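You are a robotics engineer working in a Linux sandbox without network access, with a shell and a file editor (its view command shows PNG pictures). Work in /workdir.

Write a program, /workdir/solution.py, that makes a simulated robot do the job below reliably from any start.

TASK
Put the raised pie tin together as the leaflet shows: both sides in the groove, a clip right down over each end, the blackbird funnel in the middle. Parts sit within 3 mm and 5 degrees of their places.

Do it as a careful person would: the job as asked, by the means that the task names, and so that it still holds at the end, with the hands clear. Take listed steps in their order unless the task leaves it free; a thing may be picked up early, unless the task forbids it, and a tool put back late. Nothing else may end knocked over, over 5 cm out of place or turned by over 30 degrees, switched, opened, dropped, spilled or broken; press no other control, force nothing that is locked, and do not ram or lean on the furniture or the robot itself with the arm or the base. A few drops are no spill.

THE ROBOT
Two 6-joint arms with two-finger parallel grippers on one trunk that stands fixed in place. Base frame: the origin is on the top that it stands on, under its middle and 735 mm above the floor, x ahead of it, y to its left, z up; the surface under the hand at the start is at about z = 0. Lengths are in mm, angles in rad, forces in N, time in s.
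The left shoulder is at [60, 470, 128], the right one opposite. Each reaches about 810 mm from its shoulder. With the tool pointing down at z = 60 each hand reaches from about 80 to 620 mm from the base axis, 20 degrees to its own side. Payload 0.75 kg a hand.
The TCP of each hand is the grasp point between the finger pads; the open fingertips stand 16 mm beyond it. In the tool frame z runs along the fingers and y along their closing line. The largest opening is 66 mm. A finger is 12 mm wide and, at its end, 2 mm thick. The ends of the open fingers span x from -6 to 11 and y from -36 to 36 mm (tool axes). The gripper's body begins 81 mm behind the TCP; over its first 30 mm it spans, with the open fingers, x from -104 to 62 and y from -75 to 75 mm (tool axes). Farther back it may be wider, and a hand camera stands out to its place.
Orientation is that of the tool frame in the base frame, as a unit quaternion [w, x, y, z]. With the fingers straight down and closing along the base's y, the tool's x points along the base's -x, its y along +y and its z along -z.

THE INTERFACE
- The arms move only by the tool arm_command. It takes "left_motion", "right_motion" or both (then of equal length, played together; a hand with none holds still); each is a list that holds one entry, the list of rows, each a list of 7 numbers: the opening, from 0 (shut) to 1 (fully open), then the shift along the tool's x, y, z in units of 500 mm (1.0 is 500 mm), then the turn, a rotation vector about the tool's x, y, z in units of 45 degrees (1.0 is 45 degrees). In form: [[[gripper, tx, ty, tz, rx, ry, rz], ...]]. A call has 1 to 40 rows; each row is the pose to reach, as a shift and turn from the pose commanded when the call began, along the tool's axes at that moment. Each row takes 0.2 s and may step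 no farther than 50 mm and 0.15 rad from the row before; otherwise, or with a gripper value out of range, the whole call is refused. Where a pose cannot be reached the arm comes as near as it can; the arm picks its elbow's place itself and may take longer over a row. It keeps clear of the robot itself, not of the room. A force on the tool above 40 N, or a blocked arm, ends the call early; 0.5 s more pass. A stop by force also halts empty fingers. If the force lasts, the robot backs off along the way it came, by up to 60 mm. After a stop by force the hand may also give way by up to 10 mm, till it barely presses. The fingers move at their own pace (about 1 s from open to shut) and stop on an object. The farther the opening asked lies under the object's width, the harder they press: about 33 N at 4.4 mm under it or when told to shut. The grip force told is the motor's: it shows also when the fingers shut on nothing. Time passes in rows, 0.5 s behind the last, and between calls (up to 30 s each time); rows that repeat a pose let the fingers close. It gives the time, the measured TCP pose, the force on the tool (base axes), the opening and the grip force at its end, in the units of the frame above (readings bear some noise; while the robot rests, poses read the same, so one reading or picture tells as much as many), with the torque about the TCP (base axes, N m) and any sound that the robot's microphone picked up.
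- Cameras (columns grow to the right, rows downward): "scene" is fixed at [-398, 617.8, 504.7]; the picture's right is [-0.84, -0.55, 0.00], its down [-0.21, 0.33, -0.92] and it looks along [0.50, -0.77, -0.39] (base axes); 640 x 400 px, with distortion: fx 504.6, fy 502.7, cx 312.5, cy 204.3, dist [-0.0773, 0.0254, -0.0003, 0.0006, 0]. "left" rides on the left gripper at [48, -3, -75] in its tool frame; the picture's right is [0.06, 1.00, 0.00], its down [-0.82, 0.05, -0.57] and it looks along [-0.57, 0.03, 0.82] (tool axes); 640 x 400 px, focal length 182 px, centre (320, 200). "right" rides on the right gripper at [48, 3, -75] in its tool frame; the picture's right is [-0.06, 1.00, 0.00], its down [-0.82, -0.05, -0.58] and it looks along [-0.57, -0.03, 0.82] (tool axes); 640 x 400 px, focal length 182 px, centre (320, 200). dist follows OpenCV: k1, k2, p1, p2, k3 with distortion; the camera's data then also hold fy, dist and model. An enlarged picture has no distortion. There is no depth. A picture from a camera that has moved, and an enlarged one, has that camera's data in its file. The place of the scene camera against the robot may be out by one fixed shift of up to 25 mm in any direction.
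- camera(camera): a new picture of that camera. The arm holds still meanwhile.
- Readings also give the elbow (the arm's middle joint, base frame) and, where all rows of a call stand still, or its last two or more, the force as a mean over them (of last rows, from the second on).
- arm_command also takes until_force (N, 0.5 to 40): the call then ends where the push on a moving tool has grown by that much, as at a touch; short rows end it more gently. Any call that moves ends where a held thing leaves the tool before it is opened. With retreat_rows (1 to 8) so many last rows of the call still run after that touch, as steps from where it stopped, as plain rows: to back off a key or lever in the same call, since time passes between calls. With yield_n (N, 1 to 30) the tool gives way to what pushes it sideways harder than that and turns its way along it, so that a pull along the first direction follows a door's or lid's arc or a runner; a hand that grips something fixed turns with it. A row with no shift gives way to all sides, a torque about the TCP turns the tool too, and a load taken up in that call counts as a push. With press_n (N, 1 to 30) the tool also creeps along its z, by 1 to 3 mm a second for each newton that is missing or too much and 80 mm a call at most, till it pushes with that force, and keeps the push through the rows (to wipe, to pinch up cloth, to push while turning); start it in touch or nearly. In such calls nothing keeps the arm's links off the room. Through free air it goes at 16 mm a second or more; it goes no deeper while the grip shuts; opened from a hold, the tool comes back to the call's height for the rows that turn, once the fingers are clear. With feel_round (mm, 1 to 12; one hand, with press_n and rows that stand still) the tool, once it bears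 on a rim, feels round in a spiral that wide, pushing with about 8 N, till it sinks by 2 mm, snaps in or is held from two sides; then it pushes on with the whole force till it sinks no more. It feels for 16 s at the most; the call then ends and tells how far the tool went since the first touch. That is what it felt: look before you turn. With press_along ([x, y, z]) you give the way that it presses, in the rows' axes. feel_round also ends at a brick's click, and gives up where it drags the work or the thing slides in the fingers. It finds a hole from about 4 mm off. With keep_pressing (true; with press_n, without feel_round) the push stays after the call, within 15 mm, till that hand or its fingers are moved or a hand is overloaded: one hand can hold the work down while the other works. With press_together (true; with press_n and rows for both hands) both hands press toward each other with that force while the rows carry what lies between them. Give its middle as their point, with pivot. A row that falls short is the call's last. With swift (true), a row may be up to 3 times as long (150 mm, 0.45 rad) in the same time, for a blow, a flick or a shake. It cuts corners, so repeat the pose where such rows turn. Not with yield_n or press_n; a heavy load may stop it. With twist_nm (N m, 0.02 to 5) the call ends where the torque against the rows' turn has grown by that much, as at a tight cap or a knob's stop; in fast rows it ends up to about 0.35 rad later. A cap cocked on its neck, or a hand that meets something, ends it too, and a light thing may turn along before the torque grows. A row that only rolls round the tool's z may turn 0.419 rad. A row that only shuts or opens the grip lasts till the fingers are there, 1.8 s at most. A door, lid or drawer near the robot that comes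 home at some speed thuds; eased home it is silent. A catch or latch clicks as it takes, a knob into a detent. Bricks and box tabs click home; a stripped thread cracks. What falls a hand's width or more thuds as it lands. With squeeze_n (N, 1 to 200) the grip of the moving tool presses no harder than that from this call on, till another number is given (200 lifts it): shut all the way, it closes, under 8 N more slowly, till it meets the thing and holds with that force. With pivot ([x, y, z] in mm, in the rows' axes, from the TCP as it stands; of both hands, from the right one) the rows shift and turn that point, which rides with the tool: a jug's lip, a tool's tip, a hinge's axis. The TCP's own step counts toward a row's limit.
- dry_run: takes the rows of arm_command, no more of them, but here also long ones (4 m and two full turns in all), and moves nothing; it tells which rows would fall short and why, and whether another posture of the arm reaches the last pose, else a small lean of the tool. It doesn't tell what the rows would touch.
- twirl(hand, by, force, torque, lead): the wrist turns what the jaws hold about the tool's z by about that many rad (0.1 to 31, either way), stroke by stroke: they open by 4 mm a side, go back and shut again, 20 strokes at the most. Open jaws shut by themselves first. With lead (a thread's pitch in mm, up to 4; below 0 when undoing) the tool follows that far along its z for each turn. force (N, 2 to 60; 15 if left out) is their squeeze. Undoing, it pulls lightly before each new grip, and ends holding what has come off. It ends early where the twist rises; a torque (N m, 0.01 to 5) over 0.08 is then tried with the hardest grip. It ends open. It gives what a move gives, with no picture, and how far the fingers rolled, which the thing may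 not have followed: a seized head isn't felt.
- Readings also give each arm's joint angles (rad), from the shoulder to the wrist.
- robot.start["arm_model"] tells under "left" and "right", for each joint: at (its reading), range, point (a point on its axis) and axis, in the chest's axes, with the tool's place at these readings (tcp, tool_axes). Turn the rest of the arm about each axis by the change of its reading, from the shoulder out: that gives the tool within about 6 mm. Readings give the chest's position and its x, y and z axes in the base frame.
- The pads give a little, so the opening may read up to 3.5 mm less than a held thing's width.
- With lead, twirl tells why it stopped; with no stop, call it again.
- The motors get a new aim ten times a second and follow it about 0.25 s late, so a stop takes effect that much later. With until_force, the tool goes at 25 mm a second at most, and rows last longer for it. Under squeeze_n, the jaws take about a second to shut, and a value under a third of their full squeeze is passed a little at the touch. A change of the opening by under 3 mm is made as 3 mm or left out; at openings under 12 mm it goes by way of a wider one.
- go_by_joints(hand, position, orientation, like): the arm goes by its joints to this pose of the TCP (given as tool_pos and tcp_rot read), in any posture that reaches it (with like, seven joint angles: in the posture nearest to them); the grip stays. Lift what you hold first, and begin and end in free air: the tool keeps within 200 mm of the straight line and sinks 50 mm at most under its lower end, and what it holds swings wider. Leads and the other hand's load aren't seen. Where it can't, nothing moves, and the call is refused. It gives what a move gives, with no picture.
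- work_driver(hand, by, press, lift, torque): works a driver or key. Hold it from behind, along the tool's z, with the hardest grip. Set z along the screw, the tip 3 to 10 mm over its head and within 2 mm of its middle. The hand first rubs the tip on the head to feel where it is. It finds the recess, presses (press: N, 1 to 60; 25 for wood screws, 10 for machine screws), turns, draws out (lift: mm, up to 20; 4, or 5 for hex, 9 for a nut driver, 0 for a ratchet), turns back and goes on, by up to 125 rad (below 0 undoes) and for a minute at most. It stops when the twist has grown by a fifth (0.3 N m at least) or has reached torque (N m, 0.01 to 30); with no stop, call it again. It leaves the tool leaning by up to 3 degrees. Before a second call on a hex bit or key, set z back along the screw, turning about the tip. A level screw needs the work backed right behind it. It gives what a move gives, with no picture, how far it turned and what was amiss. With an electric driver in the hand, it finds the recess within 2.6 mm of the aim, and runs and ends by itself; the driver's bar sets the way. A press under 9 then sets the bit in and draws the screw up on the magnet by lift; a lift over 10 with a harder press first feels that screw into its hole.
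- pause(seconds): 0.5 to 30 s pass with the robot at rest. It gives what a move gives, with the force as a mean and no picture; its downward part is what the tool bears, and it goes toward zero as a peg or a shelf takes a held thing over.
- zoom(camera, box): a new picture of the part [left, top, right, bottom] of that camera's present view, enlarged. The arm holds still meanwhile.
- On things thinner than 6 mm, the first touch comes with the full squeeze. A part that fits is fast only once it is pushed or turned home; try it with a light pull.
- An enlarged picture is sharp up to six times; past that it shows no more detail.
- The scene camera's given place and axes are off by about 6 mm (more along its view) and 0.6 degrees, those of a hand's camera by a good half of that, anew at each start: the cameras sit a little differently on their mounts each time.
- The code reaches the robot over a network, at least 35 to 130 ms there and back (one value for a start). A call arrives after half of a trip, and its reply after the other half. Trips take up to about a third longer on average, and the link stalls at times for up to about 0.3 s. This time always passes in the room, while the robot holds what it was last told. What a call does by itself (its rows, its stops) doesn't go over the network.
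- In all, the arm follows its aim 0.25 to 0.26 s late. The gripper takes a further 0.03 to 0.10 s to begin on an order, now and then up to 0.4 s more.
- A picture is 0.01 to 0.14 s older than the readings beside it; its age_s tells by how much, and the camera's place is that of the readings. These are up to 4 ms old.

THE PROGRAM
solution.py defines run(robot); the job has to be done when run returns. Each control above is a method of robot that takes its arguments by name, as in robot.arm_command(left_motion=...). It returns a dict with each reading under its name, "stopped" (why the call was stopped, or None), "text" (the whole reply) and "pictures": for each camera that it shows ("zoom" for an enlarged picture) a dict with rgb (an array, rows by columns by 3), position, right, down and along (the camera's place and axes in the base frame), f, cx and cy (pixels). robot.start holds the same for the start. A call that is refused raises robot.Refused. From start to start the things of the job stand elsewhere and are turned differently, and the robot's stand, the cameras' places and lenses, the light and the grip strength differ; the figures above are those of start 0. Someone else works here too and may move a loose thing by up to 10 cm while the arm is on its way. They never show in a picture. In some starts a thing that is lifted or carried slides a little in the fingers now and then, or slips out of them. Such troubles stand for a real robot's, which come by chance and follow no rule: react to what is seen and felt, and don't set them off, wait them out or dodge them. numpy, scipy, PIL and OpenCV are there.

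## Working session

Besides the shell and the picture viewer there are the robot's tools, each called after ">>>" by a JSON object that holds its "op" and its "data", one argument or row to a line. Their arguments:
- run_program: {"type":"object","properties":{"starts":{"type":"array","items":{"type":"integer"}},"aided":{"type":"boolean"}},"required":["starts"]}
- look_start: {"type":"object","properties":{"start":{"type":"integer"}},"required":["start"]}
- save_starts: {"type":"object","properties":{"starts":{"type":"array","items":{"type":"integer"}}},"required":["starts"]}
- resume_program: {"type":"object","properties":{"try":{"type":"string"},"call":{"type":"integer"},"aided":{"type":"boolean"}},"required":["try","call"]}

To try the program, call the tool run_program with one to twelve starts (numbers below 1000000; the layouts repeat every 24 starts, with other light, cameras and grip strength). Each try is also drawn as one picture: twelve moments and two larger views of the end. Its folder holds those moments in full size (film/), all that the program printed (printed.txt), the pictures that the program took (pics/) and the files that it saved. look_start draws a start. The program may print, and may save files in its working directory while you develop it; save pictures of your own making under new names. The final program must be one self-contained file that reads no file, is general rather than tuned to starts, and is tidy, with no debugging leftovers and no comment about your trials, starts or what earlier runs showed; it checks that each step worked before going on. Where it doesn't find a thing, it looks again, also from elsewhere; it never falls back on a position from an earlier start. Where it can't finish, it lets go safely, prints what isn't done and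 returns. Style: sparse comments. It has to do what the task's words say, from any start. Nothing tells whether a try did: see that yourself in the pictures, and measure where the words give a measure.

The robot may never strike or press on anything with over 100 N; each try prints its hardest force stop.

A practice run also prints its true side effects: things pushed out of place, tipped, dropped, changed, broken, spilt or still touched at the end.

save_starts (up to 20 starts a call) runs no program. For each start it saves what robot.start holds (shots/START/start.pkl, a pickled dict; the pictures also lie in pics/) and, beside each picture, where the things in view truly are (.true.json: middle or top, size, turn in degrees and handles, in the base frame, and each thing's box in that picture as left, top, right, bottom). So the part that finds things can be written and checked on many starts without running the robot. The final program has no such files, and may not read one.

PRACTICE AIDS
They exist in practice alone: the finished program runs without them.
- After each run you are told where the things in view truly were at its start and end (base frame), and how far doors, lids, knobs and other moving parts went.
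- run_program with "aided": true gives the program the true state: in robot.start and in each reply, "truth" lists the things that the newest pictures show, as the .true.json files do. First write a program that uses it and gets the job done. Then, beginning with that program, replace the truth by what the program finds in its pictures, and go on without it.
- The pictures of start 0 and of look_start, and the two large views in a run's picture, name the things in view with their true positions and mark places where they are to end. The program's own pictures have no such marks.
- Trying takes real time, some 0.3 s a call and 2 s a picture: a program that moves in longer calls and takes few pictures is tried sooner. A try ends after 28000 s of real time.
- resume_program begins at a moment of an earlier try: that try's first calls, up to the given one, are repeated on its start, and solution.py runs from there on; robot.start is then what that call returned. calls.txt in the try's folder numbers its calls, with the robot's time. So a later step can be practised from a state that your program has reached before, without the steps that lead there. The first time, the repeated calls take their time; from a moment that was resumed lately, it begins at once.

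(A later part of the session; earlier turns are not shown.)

```bash
cd /workdir; cat src/p1.py src/p2.py
```

```text
"""Assembles the raised pie tin in the leaflet's order: funnel, two sides, two clips.

The hand cameras fit edge models of the parts. The same fits calibrate the soft arms.
Lengths are in mm, angles in rad, poses are 4 x 4 matrices, twists are (shift, turn).
"""
import itertools

import cv2
import numpy as np
from scipy.linalg import block_diag
from scipy.ndimage import gaussian_filter1d
from scipy.spatial import ConvexHull
from scipy.spatial.transform import Rotation

DEG = np.pi / 180
X, Y, Z = np.eye(3)
DOWN = np.diag([-1.0, 1.0, -1.0])


class Trouble(Exception):
    """A step didn't work."""


# ---------------------------------------------------------------- geometry

def unit(v):
    return v / (np.linalg.norm(v, axis=-1, keepdims=True) + 1e-12)


def turn(vector):
    return cv2.Rodrigues(np.asarray(vector, float))[0]


def turn_vector(R):
    sine = np.array([R[2, 1] - R[1, 2], R[0, 2] - R[2, 0], R[1, 0] - R[0, 1]]) / 2
    cosine = (np.trace(R) - 1) / 2
    if cosine < -0.99:
        return cv2.Rodrigues(np.ascontiguousarray(R))[0].ravel()
    return unit(sine) * np.arctan2(np.linalg.norm(sine), cosine)


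def rot_y(angle):
    c, s = np.cos(angle), np.sin(angle)
    return np.array([[c, 0, s], [0, 1, 0], [-s, 0, c]])


def rot_z(angle):
    c, s = np.cos(angle), np.sin(angle)
    return np.array([[c, -s, 0], [s, c, 0], [0, 0, 1]])


def pose(position=(0, 0, 0), R=None):
    T = np.eye(4)
    T[:3, 3] = position
    if R is not None:
        T[:3, :3] = R
    return T


def inverse(T):
    return pose(-T[:3, 3] @ T[:3, :3], T[:3, :3].T)


def apply(T, points):
    return np.asarray(points, float) @ T[:3, :3].T + T[:3, 3]


def from_twist(twist):
    return pose(twist[:3], turn(twist[3:]))


def to_twist(T):
    return np.concatenate([T[:3, 3], turn_vector(T[:3, :3])])


def adjoint(T):
    (x, y, z), R = T[:3, 3], T[:3, :3]
    A = np.zeros((6, 6))
    A[:3, :3] = A[3:, 3:] = R
    A[:3, 3:] = np.array([[0, -z, y], [z, 0, -x], [-y, x, 0]]) @ R
    return A


def distance(A, B):
    return np.linalg.norm(A[:3, 3] - B[:3, 3])


def tilt(T):
    return np.arccos(np.clip(T[2, 2], -1, 1))


def heading(T):
    return np.arctan2(T[1, 0] - T[0, 1], T[0, 0] + T[1, 1])


def spread(shift, turning):
    return np.concatenate([np.broadcast_to(shift, 3), np.broadcast_to(turning, 3) * DEG]).astype(float)


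def between(A, B, share):
    return A @ from_twist(share * to_twist(inverse(A) @ B))


# ---------------------------------------------------------------- arms

UPPER_ARM, FOREARM, HAND = np.hypot(300, 60), 300.0, 199.75
BEND = np.arctan2(60, 300)
LOWEST = np.array([-2.9, -1.2, 0.40, -2.9, 0.30, -2.95])
HIGHEST = np.array([2.9, 1.18, 2.95, 2.9, 2.13, 2.95])
SLACK = np.array([0.7, 1.0, 1.2, 2.0, 2.0, 2.5]) / 1000
FULL_OPENING = 66.0


class Arm:
    """Kinematics and motion of one arm, in the joint angles that its motors read."""

    def __init__(self, robot, name):
        self.robot, self.name = robot, name
        self.side = 1 if name == "left" else -1
        self.shoulder = np.array([60, 470 * self.side, 128.0])
        self.opening = FULL_OPENING
        self.friction = np.array([[0, 0, -2, 0, -9, 0], [5, 8, 5, 2, 2.5, 4]]).T / 1000
        self.doubt = np.tile(np.diag([0.004, 0.002]) ** 2, (6, 1, 1))
        self.read(robot.start)
        self.aim = self.forward(self.q + self.lead(self.q, 0))

    def frames(self, q):
        upper = rot_z(q[0])
        fore = upper @ rot_y(q[1] + q[2])
        cuff = fore @ rot_z(q[3])
        R = cuff @ rot_y(q[4]) @ rot_z(q[5])
        elbow = self.shoulder + UPPER_ARM * (upper @ rot_y(q[1] + BEND))[:, 2]
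        wrist = elbow + FOREARM * fore[:, 2]
        axes = np.array([Z, upper[:, 1], upper[:, 1], fore[:, 2], cuff[:, 1], R[:, 2]])
        origins = np.array([self.shoulder, self.shoulder, elbow, wrist, wrist, wrist])
        return axes, origins, pose(wrist + HAND * R[:, 2], R)

    def forward(self, q):
        return self.frames(q)[2]

    def backward(self, T):
        wrist = T[:3, 3] - HAND * T[:3, 2] - self.shoulder
        reach = np.linalg.norm(wrist)
        slope = np.arctan2(np.hypot(*wrist[:2]), wrist[2])
        excess = UPPER_ARM ** 2 - FOREARM ** 2
        upper = slope - np.arccos(min(1, (reach ** 2 + excess) / (2 * UPPER_ARM * reach))) - BEND
        fore = slope + np.arccos(np.clip((reach ** 2 - excess) / (2 * FOREARM * reach), -1, 1))
        azimuth = np.arctan2(wrist[1], wrist[0])
        M = (rot_z(azimuth) @ rot_y(fore)).T @ T[:3, :3]
        return np.array([azimuth, upper, fore - upper, np.arctan2(M[1, 2], M[0, 2]),
                         np.arccos(np.clip(M[2, 2], -1, 1)), np.arctan2(M[2, 1], -M[2, 0])])

    def gravity(self, q):
        """The joints' load from the arm's own weight, in rough units."""
        axes, origins, T = self.frames(q)
        palm = origins[3] + 100 * T[:3, 2]
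        load = np.zeros(6)
        for mass, point, joints in ((0.7, origins[2], 2), (0.7, origins[3], 3), (0.6, palm, 6),
                                    (0.3, palm - 50 * T[:3, 0], 6)):
            lever = point - origins[:joints]
            load[:joints] += mass * (lever[:, 0] * axes[:joints, 1] - lever[:, 1] * axes[:joints, 0])
        return load / 1000

    def band(self, q):
        return np.array([1, 0.33 + 1.1 * self.gravity(q)[1], 1, 1, 1, 1])

    def lead(self, q, heading):
        """How far the command is ahead of joints that have last moved that way."""
        sag = np.array([0, -0.02 * self.gravity(q)[1], 0, 0, 0, 0])
        return sag + self.friction[:, 0] + self.friction[:, 1] * self.band(q) * heading

    def learn(self, heading, travel):
        """Kalman update of each joint's offset and friction from where it came to rest."""
        self.doubt[:, 0, 0] += 0.0004 ** 2 + (0.004 * min(travel, 1)) ** 2
        surprise = self.backward(self.aim) - self.q - self.lead(self.q, heading)
        for j in np.flatnonzero(heading):
            H = np.array([1, self.band(self.q)[j] * heading[j]])
            gain = self.doubt[j] @ H / (H @ self.doubt[j] @ H + 0.002 ** 2)
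            self.friction[j] += gain * np.clip(surprise[j], -0.012, 0.012)
            self.doubt[j] -= np.outer(gain, H @ self.doubt[j])
        self.friction[:, 1] = np.maximum(self.friction[:, 1], 0.001)

    def read(self, reply):
        R = Rotation.from_quat(np.roll(reply[self.name + "_tcp_rot"], -1)).as_matrix()
        self.q = self.backward(pose(reply[self.name + "_tool_pos"], R))
        self.width = reply[self.name + "_grip_width"]
        self.force = np.array(reply[self.name + "_contact_force"])

    def send(self, aims, **options):
        """Plays commanded poses; returns why the robot cut them short, or None."""
        while aims:
            twists = [to_twist(inverse(self.aim) @ T) for T in aims[:40]]
            rows = [[self.opening / FULL_OPENING, *(t[:3] / 500), *(t[3:] / (45 * DEG))]
                    for t in itertools.takewhile(lambda t: np.linalg.norm(t[3:]) < 2.8, twists)]
            motion = {self.name + "_motion": [np.array(rows).tolist()]}
            reply = self.robot.arm_command(**motion, **options)
            self.aim, aims = aims[len(rows) - 1], aims[len(rows):]
            self.read(reply)
            reason = reply["stopped"] or ("out of reach" if "out of reach" in reply["text"] else None)
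            if reason:
                self.rest()
                return reason
        return None

    def rest(self):
        """Commands the pose that the arm has: that takes the load off it and makes the command known."""
        reply = self.robot.pause(seconds=0.5)
        self.read(reply)
        self.aim = self.forward(self.q + self.lead(self.q, 0))
        orientation = np.roll(Rotation.from_matrix(self.aim[:3, :3]).as_quat(), 1)
        try:
            self.read(self.robot.go_by_joints(hand=self.name, position=self.aim[:3, 3].tolist(),
                                              orientation=orientation.tolist(),
                                              like=list(reply[self.name + "_joint angles"])))
        except self.robot.Refused:
            self.doubt[:, 0, 0] += 0.008 ** 2

    def timed(self, path, pace):
        """Spaces rows along a joint path, easing in and out."""
        path = np.array([self.q, *path])
        poses = [self.forward(q) for q in path]
        legs = [max(distance(A, B) / 28, np.abs(b - a).max() / 0.1, np.abs(b - a).sum() / 0.2,
                    np.linalg.norm(turn_vector(A[:3, :3].T @ B[:3, :3])) / 0.1, 1e-9)
                for a, b, A, B in zip(path, path[1:], poses, poses[1:])]
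        along = np.concatenate([[0], np.cumsum(legs)]) / pace
        for count in itertools.count(2):
            k = np.arange(count)
            speed = np.minimum(1, np.minimum((k + 1) / 3, (count - k - 0.5) / 4))
            if speed.sum() >= along[-1]:
                break
        marks = np.cumsum(speed) / speed.sum() * along[-1]
        return np.stack([np.interp(marks, along, joint) for joint in path.T], 1)

    def follow(self, path, pace=1.0, free=True, **options):
        """Moves along a joint path, leading each joint by its friction and sag."""
        start = anchor = self.q
        strain = self.backward(self.aim) - start - self.lead(start, 0)
        resting = np.clip(strain / (self.friction[:, 1] * self.band(start)), -2, 2)
        heading, aims = np.zeros(6), []
        for q in self.timed(path, pace):
            moving = np.abs(q - anchor) > SLACK
            heading = np.where(moving, np.sign(q - anchor), heading)
            anchor = np.where(moving, q, anchor)
            goal = np.where(heading == 0, start, q)
            aims.append(self.forward(goal + self.lead(q, np.where(heading == 0, resting, heading))))
        reason = self.send(aims + [aims[-1]] * 2, **options)
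        if free and not reason:
            self.learn(heading, np.linalg.norm(self.q - start))
        return reason

    def grip(self, opening):
        self.opening = opening
        self.send([self.aim] * 4)


# ---------------------------------------------------------------- shapes

BRIGHT, ON_TABLE, DARK, WARM, RIDGE, STEP = range(6)
EDGE = np.dtype([("point", float, 3), ("tangent", float, 3), ("outward", float, 3),
                 ("faces", float, (2, 3)), ("kind", int), ("outline", bool)])


def creases(corners, spacing):
    """Points along a convex piece's edges, with their direction and the two faces that meet there."""
    hull = ConvexHull(corners)
    for face, neighbours in enumerate(hull.neighbors):
        for k, other in enumerate(neighbours):
            faces = hull.equations[[face, other], :3]
            if other > face and faces[0] @ faces[1] < 0.99999:
                a, b = hull.points[np.delete(hull.simplices[face], k)]
                count = max(1, round(np.linalg.norm(b - a) / spacing))
                for share in (np.arange(count) + 0.5) / count:
                    yield a + share * (b - a), unit(b - a), faces


def outline(corners, kind, spacing, keep=lambda point: True, outermost=True):
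    """Edges that show where they bound a convex piece; the outermost must bound the whole body too."""
    return [(point, tangent, unit(faces.sum(0)), faces, kind, outermost)
            for point, tangent, faces in creases(corners, spacing) if keep(point)]


def line(points, outward, kind, facing=None):
    """A fixed edge; with facing, it shows only from that side."""
    points = np.asarray(points, float)
    outward = np.broadcast_to(outward, points.shape)
    faces = [(Z, -Z)] * len(points) if facing is None else [(n, 0 * n) for n in facing]
    return [(p, t, o, f, kind, False)
            for p, t, o, f in zip(points, unit(np.gradient(points, axis=0)), outward, faces)]


def box(xs, ys, zs):
    return np.array(list(itertools.product(xs, ys, zs)), float)


def circle(count):
    angles = np.arange(count) * 2 * np.pi / count
    return np.stack([np.cos(angles), np.sin(angles), 0 * angles], 1)


def lathe(profile, count=20):
    return np.vstack([radius * circle(count) + z * Z for z, radius in profile])


class Body:
    """Convex pieces, for clearance and hiding, and the edges that a camera can fit, true to the given error."""

    def __init__(self, pieces, edges=(), spacing=14, least_share=0.65, error=0.12):
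        planes = [np.unique(ConvexHull(p).equations.round(4), axis=0) for p in pieces]
        self.planes = np.vstack(planes)
        self.firsts = np.cumsum([0] + [len(p) for p in planes[:-1]])
        self.corners = np.vstack(pieces)
        points = np.vstack([self.corners] + [[c[0] for c in creases(p, spacing)] for p in pieces])
        self.points = points[np.unique((points / 5).round(), axis=0, return_index=True)[1]]
        self.centre = (self.corners.min(0) + self.corners.max(0)) / 2
        self.radius = np.linalg.norm(self.corners - self.centre, axis=1).max()
        self.edges, self.least_share, self.error = np.array(list(edges), EDGE), least_share, error

    def clearances(self, points):
        heights = points @ self.planes[:, :3].T + self.planes[:, 3]
        return np.maximum.reduceat(heights, self.firsts, axis=1).min(1)

    def clearance(self, points):
        return self.clearances(points[np.linalg.norm(points - self.centre, axis=1) < self.radius + FAR]).min(initial=FAR)

    def hides(self, eye, points, margin=0.0, beyond=-2.0):
        """Which lines of sight meet the body, up to so far beyond their points."""
        start = self.planes[:, :3] @ eye + self.planes[:, 3] - margin
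        closing = (eye - points) @ self.planes[:, :3].T
        crossing = start / np.where(np.abs(closing) < 1e-9, 1e-9, closing)
        enter = np.maximum.reduceat(np.where(closing > -1e-9, crossing, 0), self.firsts, axis=1)
        leave = np.minimum.reduceat(np.where(closing > -1e-9, np.inf, crossing), self.firsts, axis=1)
        end = 1 + beyond / np.linalg.norm(eye - points, axis=1)
        return (np.maximum(enter, 0) < np.minimum(leave, end[:, None])).any(1)


FAR = 50.0


def gap(these, those):
    """The least clearance between two lists of (body, pose), up to FAR."""
    least = FAR
    for (a, A), (b, B) in itertools.product(these, those):
        if np.linalg.norm(apply(A, a.centre) - apply(B, b.centre)) < a.radius + b.radius + least:
            T = inverse(B) @ A
            least = min(least, b.clearance(apply(T, a.points)), a.clearance(apply(inverse(T), b.points)))
    return least


ARC_CENTRE, WALL_RADIUS, PLATE_RADIUS = 42.67, 90.6, 109.1
GROOVE_FLOOR, ISLAND_TOP, RING_TOP = 4.0, 11.0, 17.0
SIDE_HEIGHT, FLANGE_END, CLIP_PLACE = 75.0, 102.0, 90.0
SLOT_DEPTH, CLIP_HEIGHT, BLADE_TOP = 50.0, 68.0, 66.0
BLADES = [pose((x, 0, BLADE_TOP - SLOT_DEPTH)) for x in (30, -30)]


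def arc(radius, z, count, share=1.0):
    """One of the two curves of the tin's oval, and its outward directions."""
    angles = np.arccos(ARC_CENTRE / radius) * share * np.linspace(-1, 1, count)
    outward = np.stack([np.sin(angles), np.cos(angles), 0 * angles], 1)
    return radius * outward + [0, -ARC_CENTRE, z], outward


def oval(radius, heights, count=11):
    half = np.vstack([arc(radius, z, count)[0] for z in heights])
    return np.vstack([half, half * [-1, -1, 1]])


def make_base():
    points, outward = arc(PLATE_RADIUS, 3.7, 70, 0.98)
    edges = [e for flip in ([1, 1, 1], [-1, -1, 1]) for e in line(points * flip, outward * flip, ON_TABLE)]
    return Body([oval(PLATE_RADIUS, (0, GROOVE_FLOOR)), oval(96.5, (1, ISLAND_TOP)),
                 lathe([(1, 20.3), (RING_TOP, 20.3)], 10)], edges, least_share=0.8)


def make_side():
    inner, outer = (arc(WALL_RADIUS + d, 0, 11, s)[0] for d, s in ((-1.1, 1), (1.1, 0.975)))
    sections = [np.vstack([inner[k:k + 2], outer[k:k + 2]]) for k in range(10)]
    edges = line(arc(WALL_RADIUS, SIDE_HEIGHT - 0.2, 56, 0.94)[0], Z, RIDGE)
    heights = np.arange(5, 72, 6)
    for s in (-1, 1):
        sections += [box((79 * s, FLANGE_END * s), (0, 2.4), (0,)), box((99 * s, FLANGE_END * s), (0, 4.8), (0,))]
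        edges += outline(np.vstack([sections[-1], sections[-1] + SIDE_HEIGHT * Z]), STEP, 6, lambda p: 3 < p[2] < 72)
        for offset, z, kind in ((0.8, 1.2, STEP), (0.6, 2.5, RIDGE)):
            foot, outward = arc(WALL_RADIUS + offset * s, z, 18, 0.92)
            edges += line(foot, -Z, kind, facing=s * outward - 0.2 * Z)
        along = s * np.arange(83, 99, 2.5)
        edges += line([(x, 1.0, SIDE_HEIGHT - 0.2) for x in along], Z, RIDGE)
        for y, normal in ((0, -Y), (2.4, Y)):
            edges += line([(x, y, 0) for x in along[::2]], -Z, STEP, facing=[normal - 0.2 * Z] * 4)
        edges += line([(s * 79, 0, z) for z in heights], X, STEP, facing=[-Y] * len(heights))
    return Body([np.vstack([p, p + SIDE_HEIGHT * Z]) for p in sections], edges, least_share=0.55, error=0.3)


def make_funnel():
    trunk = lathe([(0, 16.2), (30, 16.5), (45, 16), (56, 13.5), (70, 9.8)])
    head = lathe([(69, 9.8), (77, 10), (83, 9.7), (89, 7.5), (91.5, 3)], 12)
    edges = outline(trunk, DARK, 4, lambda p: 15 < p[2] < 69) + outline(head, DARK, 3, lambda p: 70 < p[2] < 89)
    edges += outline(trunk, STEP, 4, lambda p: 1 < p[2] < 11)
    for z, outward, kind in ((0, -Z, STEP), (12, Z, BRIGHT)):
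        edges += line(16.2 * circle(32) + z * Z, outward, kind, facing=circle(32) - 0.03 * Z)
    beak = [apply(pose(root, turn(lean * DEG * X)), lathe([(0, 3.1), (length, 0.4)], 12))
            for root, lean, length in (((0, -0.2, 91.9), 7.5, 10.8), ((0, 5, 90.4), -37, 11.9))]
    eye = lathe([(-0.8, 0.7), (0, 1.8), (0.8, 0.7)], 8)[:, [2, 0, 1]]
    for piece in beak + [eye + [x, 1.1, 82] for x in (-10, 10)]:
        edges += outline(piece, WARM, 1.4, outermost=False)
    return Body([trunk, head, *beak], edges, least_share=0.52, error=0.25)


def make_clip():
    def prism(section):
        return np.array([(x, y, z) for x in (-4.5, 4.5) for y, z in section], float)

    half = [(5.4, SLOT_DEPTH), (8, 56.5), (8, 63), (6, 66.5), (2.5, CLIP_HEIGHT)]
    pieces = [prism([(s * y, z) for y, z in half for s in (-1, 1)])]
    prong = [(5, 0), (6.9, 0), (5.4, SLOT_DEPTH), (2.8, SLOT_DEPTH), (2.8, 6)]
    pieces += [prism([(s * y, z) for y, z in prong]) for s in (-1, 1)]
    return Body(pieces, [e for p in pieces for e in outline(p, WARM, 2.5)], spacing=8)


def make_holder():
    plate = box((-55, 55), (-25, 25), (0, 10))
    blades = [box((x - 8, x + 8), (-2.4, 2.4), (1, BLADE_TOP)) for x in (-30, 30)]
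    return Body([plate, *blades], outline(plate, WARM, 4))


def make_finger(s):
    """The finger on side s of the tool's y, with its pad at y = 0."""
    sections = [((-1.5, 8), 2, 16), ((-6, 11), 7, 0), ((-14, 21), 31, -42), ((-16, 24), 36, -81)]
    return Body([np.vstack([box(xs, (0, s * thickness), (z,)) for xs, thickness, z in sections])], spacing=9)


def make_fingertips():
    """The outline of the fully open fingers as their own camera sees it."""
    edges = []
    for s in (-1, 1):
        for a, b, outward in FINGER_LINES:
            edges += line(np.linspace(a, b, 8) * [1, s, 1], np.multiply(outward, [1, s, 1]), DARK)
    return Body([box((-1, 1), (-1, 1), (-200, -199))], edges)


FINGER_LINES = [((7, 33.05, 16), (-0.5, 33.05, 16), (0, -1, 1)),
                ((-2, 33.3, 14), (-5.5, 33.6, -4), (-1, -1, 0)),
                ((9.2, 35.5, 14), (16.8, 47, -19), (1, 0, 0))]

BASE, SIDE, FUNNEL, CLIP, HOLDER = make_base(), make_side(), make_funnel(), make_clip(), make_holder()
LEAFLET = Body([np.vstack([box((-210, 210), (-97, 97), (0,)), box((-210, 210), (36, 46), (265,))])], spacing=30)
FINGERS, FINGERTIPS = {s: make_finger(s) for s in (-1, 1)}, make_fingertips()
PALM = Body([box((-38, 38), (-75, 75), (-111, -81)), box((-106, -30), (-25, 25), (-152, -102)),
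             box((-34, 34), (-34, 34), (-228, -111))], spacing=20)
LENS = Body([box((34, 62), (-16, 16), (-95, -66))])
LIMBS = [Body([box((-32, 32), (-36, 36), (-20, 310))], spacing=35),
         Body([box((-16, 16), (-36, 36), (-20, 316)), box((-16, 90), (-36, 36), (275, 320))], spacing=35)]
POLE = Body([lathe([(0, 48), (95, 48)], 10), lathe([(90, 36), (135, 30)], 8),
             np.vstack([lathe([(100, 24)], 8), lathe([(700, 24)], 8) - 170 * X])], spacing=30)
PEDESTAL = Body([lathe([(0, 108), (16, 108)], 8), lathe([(0, 76), (160, 70)], 8),
                 box((-190, -60), (-55, 55), (0, 75))], spacing=30)
KEEP_OUT = Body([lathe([(0, 132), (82, 132)], 16), lathe([(0, 78), (155, 78)], 10)], spacing=30)
```

```bash
cd /workdir; cat src/p3.py src/p4.py
```

```text
# ---------------------------------------------------------------- estimation

class Unknown:
    """Numbers that the graph estimates; their prior is zero."""

    def __init__(self, graph, sigma):
        self.value, self.sigma = np.zeros(len(sigma)), np.asarray(sigma, float)
        self.index = graph.add(self)


class Link(Unknown):
    """An uncertain pose in a chain of poses; it gives along and about the pivot's axes."""

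    def __init__(self, graph, prior, sigma, pivot=None):
        super().__init__(graph, sigma)
        self.pivot = prior if pivot is None else pivot
        self.rest = inverse(self.pivot) @ prior

    def pose(self):
        return self.pivot @ from_twist(self.value) @ self.rest

    def extend(self, T):
        T = T @ self.pivot @ from_twist(self.value)
        return T @ self.rest, adjoint(T)


class Stance:
    """The start of a chain: a hand at given joint readings."""

    def __init__(self, hand, q):
        self.hand, self.q, self.load, self.index = hand, q, hand.gravity(q), hand.errors.index

    def extend(self, _):
        axes, origins, T = self.hand.frames(self.q + self.hand.error(self.load))
        twists = np.hstack([np.cross(origins, axes), axes]).T
        return T, np.hstack([twists, twists * self.load])


def chain_pose(chain):
    T = np.eye(4)
    for element in chain:
        T = element.extend(T)[0]
    return T


class Graph:
    """Least squares over the arms' errors and the things' poses, from all sightings."""

    def __init__(self):
        self.unknowns, self.sightings, self.covariance = [], [], np.zeros((0, 0))

    def add(self, unknown):
        first = len(self.covariance)
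        self.covariance = block_diag(self.covariance, np.diag(unknown.sigma ** 2))
        self.unknowns.append(unknown)
        return slice(first, len(self.covariance))

    def drop_last(self):
        first = self.unknowns.pop().index.start
        self.covariance = self.covariance[:first, :first]

    def relative(self, origin, target):
        """The pose of one chain's end from the other's, and its derivative in the target's frame."""
        ends, J = [], np.zeros((6, len(self.covariance)))
        for chain, sign in ((origin, -1), (target, 1)):
            T = np.eye(4)
            for element in chain:
                T, columns = element.extend(T)
                J[:, element.index] += sign * columns
            ends.append(T)
        return inverse(ends[0]) @ ends[1], adjoint(inverse(ends[1])) @ J

    def predict(self, origin, target):
        T, J = self.relative(origin, target)
        return T, J @ self.covariance @ J.T

    def solve(self, rounds=2):
        sigma = np.concatenate([u.sigma for u in self.unknowns])
        for _ in range(rounds):
            rows, misses = [np.diag(1 / sigma)], [np.concatenate([u.value for u in self.unknowns]) / sigma]
            for camera, target, match in self.sightings:
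                T, J = self.relative(camera, target)
                miss = match.weights @ to_twist(inverse(match.T) @ T) + match.miss
                trust = 1 if match.fresh else (1 + (miss @ miss / 25) ** 2) ** -0.25
                rows.append(trust * match.weights @ J)
                misses.append(trust * miss)
            A = np.vstack(rows) * sigma
            self.covariance = np.linalg.inv(A.T @ A) * np.outer(sigma, sigma)
            step = -self.covariance @ (np.concatenate(misses) @ A / sigma)
            for u in self.unknowns:
                u.value = u.value + step[u.index]
            for _, _, match in self.sightings:
                match.fresh = False


class Hand(Arm):
    """An arm with its calibration: true poses instead of read ones."""

    def __init__(self, robot, name, graph):
        super().__init__(robot, name)
        self.graph, self.held, self.tint = graph, None, np.array([75.0, 100.0, 130.0])
        self.errors = Unknown(graph, [0.015, 0.02, 0.02, 0.05, 0.05, 0.05, 1e-3, 0.02, 0.025, 0.08, 0.08, 0.05])
        data = robot.start["pictures"][name]
        left, _, right = np.linalg.svd(np.stack([data["right"], data["down"], data["along"]], 1))
        camera = pose(data["position"], left @ right)
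        self.mount = Link(graph, inverse(self.forward(self.q)) @ camera, spread((2.4, 2.4, 4.5), 0.4))
        self.renew()

    def renew(self):
        """Allows for a new small error, as after a long move or a change of load."""
        self.drift, self.drift_q = Link(self.graph, np.eye(4), spread(0.3, 0.08)), self.q

    def follow(self, path, pace=1.0, free=True, **options):
        reason = super().follow(path, pace, free, **options)
        if np.linalg.norm(self.q - self.drift_q) > 0.6:
            self.renew()
        return reason

    def error(self, load):
        return self.errors.value[:6] + self.errors.value[6:] * load

    def chain(self):
        return [Stance(self, self.q), self.drift]

    def tool(self, q=None):
        q = self.q if q is None else q
        return self.forward(q + self.error(self.gravity(q))) @ self.drift.pose()

    def joints(self, T):
        """The readings at which the tool truly has this pose, or None."""
        true = self.backward(T @ inverse(self.drift.pose()))
        q = true - self.error(self.gravity(true - self.error(self.gravity(true))))
        return q if (q > LOWEST).all() and (q < HIGHEST).all() and true[2] > BEND + 0.05 else None

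    def bodies(self, q=None, opening=None):
        """The two fingers, palm, camera, forearm, upper arm and pedestal."""
        q = self.q if q is None else q
        opening = self.width if opening is None else opening
        origins, T = self.frames(q)[1], self.tool(q)
        parts = [(FINGERS[s], T @ pose(s * opening / 2 * Y)) for s in (-1, 1)] + [(PALM, T), (LENS, T)]
        for limb, origin, pitch in zip(LIMBS, origins[2:0:-1], (q[1] + q[2], q[1])):
            parts.append((limb, pose(origin, rot_z(q[0]) @ rot_y(pitch))))
        return parts + [(PEDESTAL, pose(self.shoulder * [1, 1, 0]))]


class Thing:
    """A thing on the table (no parent), on another thing or in a hand."""

    def __init__(self, name, body, graph):
        self.name, self.body, self.graph = name, body, graph
        self.parent = self.link = self.last = None

    def put(self, parent, T, shift, turning):
        """Gives it a new pose on its parent, uncertain by so many mm and degrees."""
        pivot, sigma = pose(apply(T, self.body.centre)), spread(shift, turning)
        if parent is None:
            sigma[2:5] = spread(0.02, 0.01)[2:5]
        elif isinstance(parent, Hand):
            pivot, sigma = np.eye(4), sigma * [1, 0.5, 1, 0.6, 1.6, 0.6]
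        self.parent, self.link = parent, Link(self.graph, T, sigma, pivot)

    def loosen(self, shift, turning):
        self.put(self.parent, self.link.pose(), shift, turning)

    def chain(self):
        return (self.parent.chain() if self.parent else []) + [self.link]

    def known(self):
        return self.link is not None and (not isinstance(self.parent, Thing) or self.parent.known())

    def pose(self):
        return chain_pose(self.chain())


def frame(parent):
    return parent.pose() if parent else np.eye(4)


# ---------------------------------------------------------------- vision

FOCUS, FRAME = 181.5, np.array([640, 400])


def ramp(value, low, high):
    return np.clip((value - low) / (high - low), 0, 1)


def warmth(colours):
    return (colours[..., 0] - colours[..., 2]) / (colours[..., 0] + colours[..., 2] + 0.2)


def framing(points):
    """The part of a hand camera's view that holds these points, given in its frame, with a margin."""
    pixels = (points[:, :2] / np.maximum(points[:, 2:], 20) * FOCUS + FRAME / 2).clip(0, FRAME)
    margin = 6 + 10 * FOCUS / max(np.median(points[:, 2]), 50)
    size = FRAME * np.clip(((np.ptp(pixels, axis=0) + 2 * margin) / FRAME).max(), 1 / 6, 1)
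    return ((pixels.min(0) + pixels.max(0) - size) / 2).clip(0, FRAME - size), size


class Picture:
    """A hand camera's picture, with colours relative to the table top's."""

    def __init__(self, hand, other, data):
        rgb = data["rgb"].astype(np.float32)
        self.hand, self.f, self.features = hand, data["f"], None
        self.size = np.array(rgb.shape[1::-1])
        self.centre = np.array([data["cx"], data["cy"]]) - 0.5
        r, g, b = rgb[::4, ::4].reshape(-1, 3).T
        blue = (b > 1.2 * r) & (g > 1.07 * r) & (b > 0.97 * g) & (b > 50)
        if blue.mean() > 0.05:
            tint = np.median([r[blue], g[blue], b[blue]], axis=1)
            hand.tint = tint if self.f < 250 else hand.tint * tint[1] / hand.tint[1]
        self.colours = rgb / hand.tint.astype(np.float32)
        self.chain = hand.chain() + [hand.mount]
        self.own = [(body, inverse(hand.tool()) @ T) for body, T in hand.bodies()[:2]]
        self.others = other.bodies() + hand.bodies()[4:]

    def pose(self):
        return chain_pose(self.chain)

    def project(self, points):
        return points[..., :2] / np.maximum(points[..., 2:], 1) * self.f + self.centre

    def covers(self, points):
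        pixels = self.project(points)
        return (points[..., 2] > 15) & ((pixels > 3) & (pixels < self.size - 4)).all(-1)

    def robot(self):
        """The robot's parts in the camera's frame."""
        to_camera, from_tool = inverse(self.pose()), inverse(self.hand.mount.pose())
        return [(b, from_tool @ T) for b, T in self.own] + [(b, to_camera @ T) for b, T in self.others]


def visible_edges(body, T, blockers, covers):
    """The edges of a body that a camera sees; all poses are in the camera's frame."""
    eye = inverse(T)[:3, 3]
    facing = np.einsum("nkj,nj->nk", body.edges["faces"], eye - body.edges["point"]) > 0
    edges = body.edges[(facing[:, 0] != facing[:, 1]) & covers(apply(T, body.edges["point"]))]
    sight = unit(edges["point"] - eye)
    edges = edges[np.linalg.norm(np.cross(sight, edges["tangent"]), axis=1) > 0.2]
    outside = edges["point"] + 0.4 * edges["outward"] * edges["outline"][:, None]
    edges = edges[~body.hides(eye, outside, -0.2, np.where(edges["outline"], 1000.0, -2.5))]
    middle = apply(T, body.centre)
    for blocker, B in blockers:
        centre = apply(B, blocker.centre)
        share = np.clip(centre @ middle / (middle @ middle), 0, 1)
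        if len(edges) and np.linalg.norm(centre - share * middle) < blocker.radius + body.radius:
            back = inverse(B)
            edges = edges[~blocker.hides(back[:3, 3], apply(back @ T, edges["point"]), 1.0, -4.0)]
    return edges


def edge_geometry(edges, T, f):
    """Each edge point in the camera's frame, its outward direction in the picture, and how far
    it moves that way, in pixels, with a twist of the body."""
    R, points = T[:3, :3], apply(T, edges["point"])
    across = np.cross(points, edges["tangent"] @ R.T)
    across *= np.where(((edges["outward"] @ R.T) * across).sum(1) < 0, -1, 1)[:, None]
    across /= np.linalg.norm(across[:, :2], axis=1, keepdims=True) + 1e-9
    slope = across * (f / np.maximum(points[:, 2:], 1)) @ R
    return points, across[:, :2], np.hstack([slope, np.cross(edges["point"], slope)])


def edge_response(picture, edges, pixels, normals, offsets, grain, scale):
    """How strongly, and how clearly, each edge shows at offsets of half a grain along its normal."""
    spots = pixels[:, None] + offsets[:, None] * normals[:, None]
    aside = grain * normals[:, None, ::-1] * [1, -1]
    colours = sum(cv2.remap(picture.colours, (spots + k * aside).astype(np.float32), None, cv2.INTER_LINEAR,
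                            borderMode=cv2.BORDER_REPLICATE) for k in (-1, 0, 1)) / 3
    kind = edges["kind"][:, None]
    value = np.select([kind == DARK, kind == WARM], [-colours.mean(-1), warmth(colours)], colours[..., 0])
    response = -6 * gaussian_filter1d(value, 2, order=1, mode="nearest")
    slopes = 6 * gaussian_filter1d(colours, 2, axis=1, order=1, mode="nearest")
    response = np.where(kind == STEP, np.hypot(slopes.mean(-1), 3 * slopes.std(-1)), response)
    level = np.where(kind == WARM, 0.4, np.abs(gaussian_filter1d(value, 5, mode="nearest")) + 0.15)

    def beside(profiles, millimetres):
        shift = np.sign(millimetres) * (np.abs(millimetres) * 2 * scale / grain + 3).round().astype(int)
        return np.take_along_axis(profiles, (np.arange(len(offsets)) + shift[:, None]).clip(0, len(offsets) - 1), 1)

    smooth = gaussian_filter1d(value, 1.5, mode="nearest")
    height = np.where(kind == RIDGE, 2 * (smooth - np.maximum(beside(smooth, -1), beside(smooth, 1))), response)
    clarity = np.tanh(np.maximum(height, 0) / level / 0.4)
    clarity *= np.where(kind == ON_TABLE, ramp(beside(warmth(colours), 4), 0.2, 0.1), 1)
    crest = gaussian_filter1d(value, max(1.5, 1.3 * np.median(scale) / grain), mode="nearest")
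    return np.where(kind == RIDGE, crest, response), clarity


def edge_weights(scale):
    return 1 / (0.35 ** 2 + (0.15 * scale) ** 2) / max(1, len(scale) / 25)


def condense(body, T, J, misses, weights):
    """Turns many edges into six weighted equations, with a floor for model and reading errors."""
    Q, R = np.linalg.qr(J * np.sqrt(weights)[:, None])
    middle, size = body.edges["point"].mean(0), np.linalg.norm(np.ptp(body.edges["point"], axis=0)) / 2
    sight = np.append(middle - inverse(T)[:3, 3], np.zeros(3))
    floor = R @ np.column_stack([adjoint(inverse(T)) * spread(0.1, 0.045), sight * body.error / size,
                                 adjoint(pose(middle)) * spread(body.error, body.error / size / DEG)])
    whiten = np.linalg.inv(np.linalg.cholesky(np.eye(6) + floor @ floor.T))
    return whiten @ R, -whiten @ Q.T @ (misses * np.sqrt(weights))


class Match:
    """A body's pose in a camera's frame, from its edges and a Gaussian expectation."""

    def __init__(self, picture, body, T, covariance, blockers, rng):
        self.T, self.count, self.share = T, 0, 0.0
        self.fresh, self.in_view, self.good = True, False, False
        prior, doubt, step = np.linalg.inv(covariance), covariance, np.zeros(6)
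        for stage in range(7):
            if stage in (0, 3):
                edges = visible_edges(body, self.T, blockers, picture.covers)
                if len(edges) < 14:
                    return
            points, normals, J = edge_geometry(edges, self.T, picture.f)
            scale = picture.f / np.maximum(points[:, 2], 15)
            grain = max(0.7, 0.25 * np.median(scale))
            reach = min(3 * np.sqrt(((J @ doubt) * J).sum(1).max()), 90 * grain)
            if stage == 0:
                least_share = body.least_share * (0.75 if reach < 4 * np.median(scale) else 1)
            offsets = np.arange(-(n := int(2 * reach / grain) + 14), n + 1) * grain / 2
            response, score = edge_response(picture, edges, picture.project(points), normals, offsets, grain, scale)
            move, window = np.zeros(6), max(2 * grain, reach / 5)
            if reach > 3 * grain:
                move = self.search(score, J, doubt, prior, step, grain, window, rng)
            found, clarity = self.peaks(response, score, offsets, J @ move, window)
            for width in np.geomspace(window, max(grain, window / 3), 4):
                weight = clarity * edge_weights(scale) / (1 + ((found - J @ move) / width) ** 2) ** 2
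                information = J.T @ (J * weight[:, None])
                move = np.linalg.solve(information + prior, J.T @ (weight * found) - prior @ step)
            step = step + move
            self.T, doubt = T @ from_twist(step), doubt * 0.2
        left = found - J @ move
        agreeing = (np.abs(left) < np.maximum(0.9, 0.45 * scale)) & (clarity > 0.3)
        self.count, self.share = agreeing.sum(), agreeing.mean()
        self.in_view, self.good = True, self.count >= 12 and self.share > least_share
        self.surprise = np.sqrt(step @ prior @ step)
        self.edges, self.agreeing, self.left = edges, agreeing, left
        self.weights, self.miss = condense(body, self.T, J, left, weight)

    @staticmethod
    def search(score, J, doubt, prior, step, grain, window, rng):
        """The likeliest of many random moves."""
        tolerant = cv2.dilate(score.astype(np.float32), np.ones((1, 2 * int(window / grain) + 1), np.uint8))
        moves = rng.standard_normal((1500, 6)) @ np.linalg.cholesky(doubt).T * rng.uniform(0, 1.5, (1500, 1))
        columns = (moves @ J.T * 2 / grain + score.shape[1] / 2).astype(int).clip(0, score.shape[1] - 1)
        support = tolerant[np.arange(len(J)), columns].mean(1)
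        return moves[np.argmax(60 * support - 0.5 * (((moves + step) @ prior) * (moves + step)).sum(1))]

    @staticmethod
    def peaks(response, score, offsets, expected, window):
        before, here, after = response[:, :-2], response[:, 1:-1], response[:, 2:]
        nearness = np.exp(-0.5 * ((offsets[1:-1] - expected[:, None]) / window) ** 2)
        merit = score[:, 1:-1] * ((here >= before) & (here > after)) * (nearness > 0.05)
        best = np.arange(len(merit)), (merit * nearness).argmax(1)
        bend = np.minimum(before[best] - 2 * here[best] + after[best], -1e-9)
        fine = np.clip((before[best] - after[best]) / (2 * bend), -0.5, 0.5) * (offsets[1] - offsets[0])
        return offsets[1:-1][best[1]] + fine, merit[best]
```

```bash
cd /workdir; cat src/p5.py src/p6.py
```

```text
# ---------------------------------------------------------------- search

WORKSPACE = np.array([[-150, -540], [660, 540]])


def around(thing, reach):
    return thing.pose()[:2, 3] + [[-reach], [reach]]


def strip(xs, ys):
    return box(xs, ys, (0,))[:, :2]


def both_arcs(radius, count):
    half = arc(radius, 0, count)[0][:, :2]
    return np.vstack([half, -half])


def board(xs, z):
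    return strip(xs, (-97 + 0.52 * z,))


# What a body looks like from above: (feature, height, points, weight).
LOOKS = {
    BASE: [("pale", 4, np.vstack([both_arcs(103, 10), both_arcs(75, 5)]), 0.5),
           ("pale", 4, both_arcs(118, 14), -0.5)],
    SIDE: [("ridge", 75, np.vstack([arc(WALL_RADIUS, 0, 20)[0][:, :2], strip((-98, -89, 89, 98), (0,))]), 0.9),
           ("ridge", 75, np.vstack([arc(WALL_RADIUS + d, 0, 8, 0.85)[0][:, :2] for d in (-11, 11)]), -0.3),
           ("pale", 75, np.vstack([arc(WALL_RADIUS + d, 0, 6, 0.85)[0][:, :2] for d in (-12, 12)]), -0.15)],
    HOLDER: [("pale", 10, strip(np.linspace(-49, 49, 7), (-19, 19)), 0.4),
             ("pale", 8, np.vstack([strip(np.linspace(-48, 48, 5), (-35, 35)), strip((-65, 65), (-18, 0, 18))]), -0.35),
             ("yellow", 76, strip((-30, 30), (0,)), 0.25)],
    FUNNEL: [("yellow", 97, strip((0,), (0,)), 0.4), ("dark", 50, 36 * circle(10)[:, :2], -0.24)]
    + [("dark", z, strip((0,), (0,)), 0.12) for z in (30, 50, 70)],
    LEAFLET: [("pale", z, board(np.linspace(-200, 200, 9), z), 0.15) for z in (20, 70)]
    + [("pale", z, board((-222, 222), z), -0.15) for z in (20, 70)]
    + [("pale", 0, strip(np.linspace(-200, 200, 9), (-112,)), -0.4)],
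}
BEAK = [("yellow", 93.5, np.vstack([strip((-1.6, 1.6), (-0.5, 6.8)), strip((0,), (-2, 5.5))]), 0.3),
        ("yellow", 96, strip((0,), (-0.8, 9.1)), 0.15), ("yellow", 98, strip((0,), (-1.2, 10.6)), 0.1),
        ("yellow", 82.3, strip((-10.4, 10.4), (0, 2)), 0.15),
        ("yellow", 93, np.vstack([strip((-4.8, 4.8), (-2, 2, 6, 10)), strip((0,), (-5.5,))]), -0.3)]
LEAST_SCORE = {BASE: 0.5, SIDE: 0.5, HOLDER: 0.45, FUNNEL: 0.35, LEAFLET: 0.74}


def features(picture):
    """Maps from -1 (absent) to 1 (present) over a whole picture, and where the robot isn't in the way."""
    colours = picture.colours
    warm, red = warmth(colours), cv2.GaussianBlur(colours[..., 0], (0, 0), 0.6)
    background = cv2.morphologyEx(red, cv2.MORPH_OPEN, np.ones((5, 5)))
    maps = {"pale": ramp(warm, 0.07, 0.15) * ramp(red, 0.5, 0.8),
            "ridge": ramp((red - background) / (background + 0.2), 0.05, 0.35),
            "yellow": ramp(warm, 0.36, 0.5),
            "table": ramp(colours[..., 2] / (colours[..., 1] + 0.01), 0.82, 0.92),
            "dark": ramp(colours[..., 2], 0.7, 0.45)}
    pixels = np.stack(np.meshgrid(*(np.arange(4, n, 8) for n in picture.size)), -1)
    rays = np.dstack([(pixels - picture.centre) / picture.f, np.ones(pixels.shape[:2])]).reshape(-1, 3)
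    hidden = np.zeros(len(rays), bool)
    for body, T in picture.robot():
        back = inverse(T)
        hidden |= body.hides(back[:3, 3], apply(back, 500 * rays), 2.0)
    free = cv2.resize(1.0 - hidden.reshape(pixels.shape[:2]), tuple(picture.size), interpolation=cv2.INTER_NEAREST)
    return {name: (2 * m - 1).astype(np.float32) for name, m in maps.items()}, free.astype(np.float32)


def top_view(pictures, name, z, grid):
    """A feature on a level plane, averaged over the pictures."""
    total = weights = 0
    for picture in pictures:
        picture.features = picture.features or features(picture)
        maps, free = picture.features
        eye = picture.pose()
        points = apply(inverse(eye), np.dstack([grid, np.full(grid.shape[:2], z)]))
        pixels = picture.project(points).astype(np.float32)
        steepness = (eye[2, 3] - z) / np.linalg.norm(points, axis=-1)
        weight = cv2.remap(free, pixels, None, cv2.INTER_NEAREST) * (points[..., 2] > 15) * ramp(steepness, 0.3, 0.6)
        image = maps[name]
        if name in ("ridge", "yellow"):
            image = cv2.dilate(image, np.ones((3, 3)))
        total, weights = total + weight * cv2.remap(image, pixels, None, cv2.INTER_LINEAR), weights + weight
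    return (total / (weights + 0.2)).astype(np.float32)


def room_edge(pictures, side):
    """How far the arms may go to one side: a wall may stand just beyond the table's end."""
    ys = np.arange(578, 700, 4.0)
    grid = np.stack(np.meshgrid(np.arange(200, 320, 10.0), side * ys, indexing="ij"), -1)
    table = np.median(top_view(pictures, "table", 0, grid), 0) > 0.1
    return side * (ys[np.argmin([*table[:-1], False])] + 22)


def likely_poses(look, pictures, region, cell=3.0, count=8):
    """The best (score, pose) of something that stands on the table."""
    border = int(max(np.linalg.norm(points, axis=1).max() for _, _, points, _ in look) / cell) + 1
    xs, ys = (np.arange(low - border * cell, high + border * cell, cell) for low, high in region.T)
    grid = np.stack(np.meshgrid(xs, ys, indexing="ij"), -1)
    layers = [(top_view(pictures, name, z, grid), points, weight) for name, z, points, weight in look]
    n, m = len(xs) - 2 * border, len(ys) - 2 * border
    best, yaws = np.full((n, m), -1.0), np.zeros((n, m))
    for yaw in np.arange(0, 360, 3) * DEG:
        score = 0
        for layer, points, weight in layers:
            cells = (points @ rot_z(yaw)[:2, :2].T / cell).round().astype(int) + border
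            score = score + weight / len(cells) * sum(layer[i:i + n, j:j + m] for i, j in cells)
        yaws[score > best] = yaw
        best = np.maximum(best, score)
    best, found = cv2.GaussianBlur(best, (0, 0), 0.7), []
    for _ in range(count):
        i, j = np.unravel_index(best.argmax(), best.shape)
        found.append((best[i, j], pose([*grid[i + border, j + border], 0], rot_z(yaws[i, j]))))
        best[max(0, i - 10):i + 11, max(0, j - 10):j + 11] = -1
    return found


# ---------------------------------------------------------------- scene

class Scene:
    """What the robot knows of the things on the table, and how pictures add to it."""

    def __init__(self, robot):
        self.robot, self.graph, self.rng = robot, Graph(), np.random.default_rng(0)
        self.hands = [Hand(robot, name, self.graph) for name in ("left", "right")]
        self.things = [Thing(name, body, self.graph) for name, body in (
            ("base", BASE), ("clip holder", HOLDER), ("side", SIDE), ("side", SIDE), ("leaflet", LEAFLET),
            ("funnel", FUNNEL), ("clip", CLIP), ("clip", CLIP))]
        self.base, self.holder, _, _, self.leaflet, self.funnel, *self.clips = self.things
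        self.room, self.beak_known = np.array([[-200, -600, 0], [590, 600, 1000.0]]), False

    def other(self, hand):
        return self.hands[hand is self.hands[0]]

    def solids(self, *without):
        return [(t.body, t.pose()) for t in self.things if t.known() and t not in without] + [(POLE, np.eye(4))]

    def shoot(self, hand, points=None):
        """A picture from a hand, enlarged around the given points."""
        if points is not None:
            corner, size = framing(apply(inverse(hand.tool() @ hand.mount.pose()), points))
            if size[0] < 0.8 * FRAME[0]:
                reply = self.robot.zoom(camera=hand.name, box=[int(v) for v in (*corner, *(corner + size))])
                return Picture(hand, self.other(hand), reply["pictures"]["zoom"])
        picture = Picture(hand, self.other(hand), self.robot.camera(camera=hand.name)["pictures"][hand.name])
        if hand.width > FULL_OPENING - 1:
            self.record(picture, picture.chain[:-1], self.match(picture, FINGERTIPS, picture.chain[:-1], []))
        return picture

    def match(self, picture, body, chain, blockers):
        T, covariance = self.graph.predict(picture.chain, chain)
        return Match(picture, body, T, covariance + np.diag(spread(0.3, 0.1) ** 2), blockers, self.rng)

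    def match_thing(self, picture, thing):
        to_camera = inverse(picture.pose())
        blockers = picture.robot() + [(body, to_camera @ T) for body, T in self.solids(thing)]
        return self.match(picture, thing.body, thing.chain(), blockers)

    def record(self, picture, chain, match):
        if match.good:
            self.graph.sightings.append((picture.chain, chain, match))
            self.graph.solve()
        return match.good

    def sight(self, picture, thing, earlier=()):
        """Whether the picture shows the thing at or near its pose; None if it can't tell.
        If it isn't quite there, the earlier pictures of the same state are fitted again."""
        match = self.match_thing(picture, thing)
        if not match.in_view:
            return None
        for leeway in (5, 12):
            if match.surprise > 4.5 or match.share < (0.8 if leeway == 5 else 0.55 * bool(thing.parent)):
                before = thing.link
                thing.loosen(leeway, leeway)
                shifted = self.match_thing(picture, thing)
                convincing = shifted.good and (shifted.count >= 55 or shifted.count >= 28 and shifted.share > 0.72)
                if convincing and (shifted.count > 1.3 * match.count + 4 or match.surprise > 4.5):
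                    self.record(picture, thing.chain(), shifted)
                    for old in earlier:
                        self.record(old, thing.chain(), self.match_thing(old, thing))
                    return True
                thing.link = before
                self.graph.drop_last()
        if match.surprise < 4.5 and self.record(picture, thing.chain(), match):
            return True
        return False if len(match.edges) >= 30 and match.share < 0.45 else None

    def face_beak(self, picture):
        """Finds which way the funnel is turned, from a close picture of its beak."""
        score, T = likely_poses(BEAK, [picture], around(self.funnel, 25), 0.5, 1)[0]
        self.beak_known = score > 0.45
        if self.beak_known:
            self.funnel.put(None, T, 3, 5)
            self.sight(picture, self.funnel)

    def confirm(self, thing, pictures):
        """Fits a newly found thing in all pictures; keeps that only if most of them show it."""
        before, waiting, seen = len(self.graph.sightings), list(pictures), 0
        while waiting:
            matches = [(self.match_thing(p, thing), p) for p in waiting]
            waiting = [p for match, p in matches if match.in_view]
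            match, picture = max(matches, key=lambda pair: pair[0].good * pair[0].count * pair[0].share ** 4)
            if not self.record(picture, thing.chain(), match):
                break
            waiting.remove(picture)
            seen += 1
        if seen and seen >= len(waiting) / 2:
            return True
        del self.graph.sightings[before:]
        self.graph.solve()
        return False

    def locate(self, thing, pictures, region=WORKSPACE):
        """Searches the pictures for a thing that stands on the table; if it isn't found, its pose stays."""
        before, thing.link = thing.link, None
        taken = self.solids() + [hand.bodies()[-1] for hand in self.hands]
        for score, T in likely_poses(LOOKS[thing.body], pictures, region):
            crowded = np.any([body.clearances(apply(inverse(B) @ T, thing.body.points)) < 6 for body, B in taken], 0)
            if score > LEAST_SCORE[thing.body] and crowded.mean() < 0.25:
                if thing in (self.base, self.holder) and thing.last is not None and (inverse(thing.last) @ T)[0, 0] < 0:
                    T = T @ pose(R=rot_z(np.pi))
                thing.put(None, T, *((12, 8) if thing is self.base else (4, 5)))
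                if thing in (self.leaflet, self.funnel) or self.confirm(thing, pictures):
                    thing.last = T
                    self.beak_known &= thing is not self.funnel
                    return True
        thing.link = before
        return False

    def review(self, picture):
        """Checks all things against a whole picture, and looks nearby for any that has left its place."""
        for thing in self.things:
            if thing.known() and len(thing.body.edges) and (thing is not self.funnel or self.beak_known):
                if self.sight(picture, thing) is False and thing.parent is None:
                    self.locate(thing, [picture], around(thing, 120))
```

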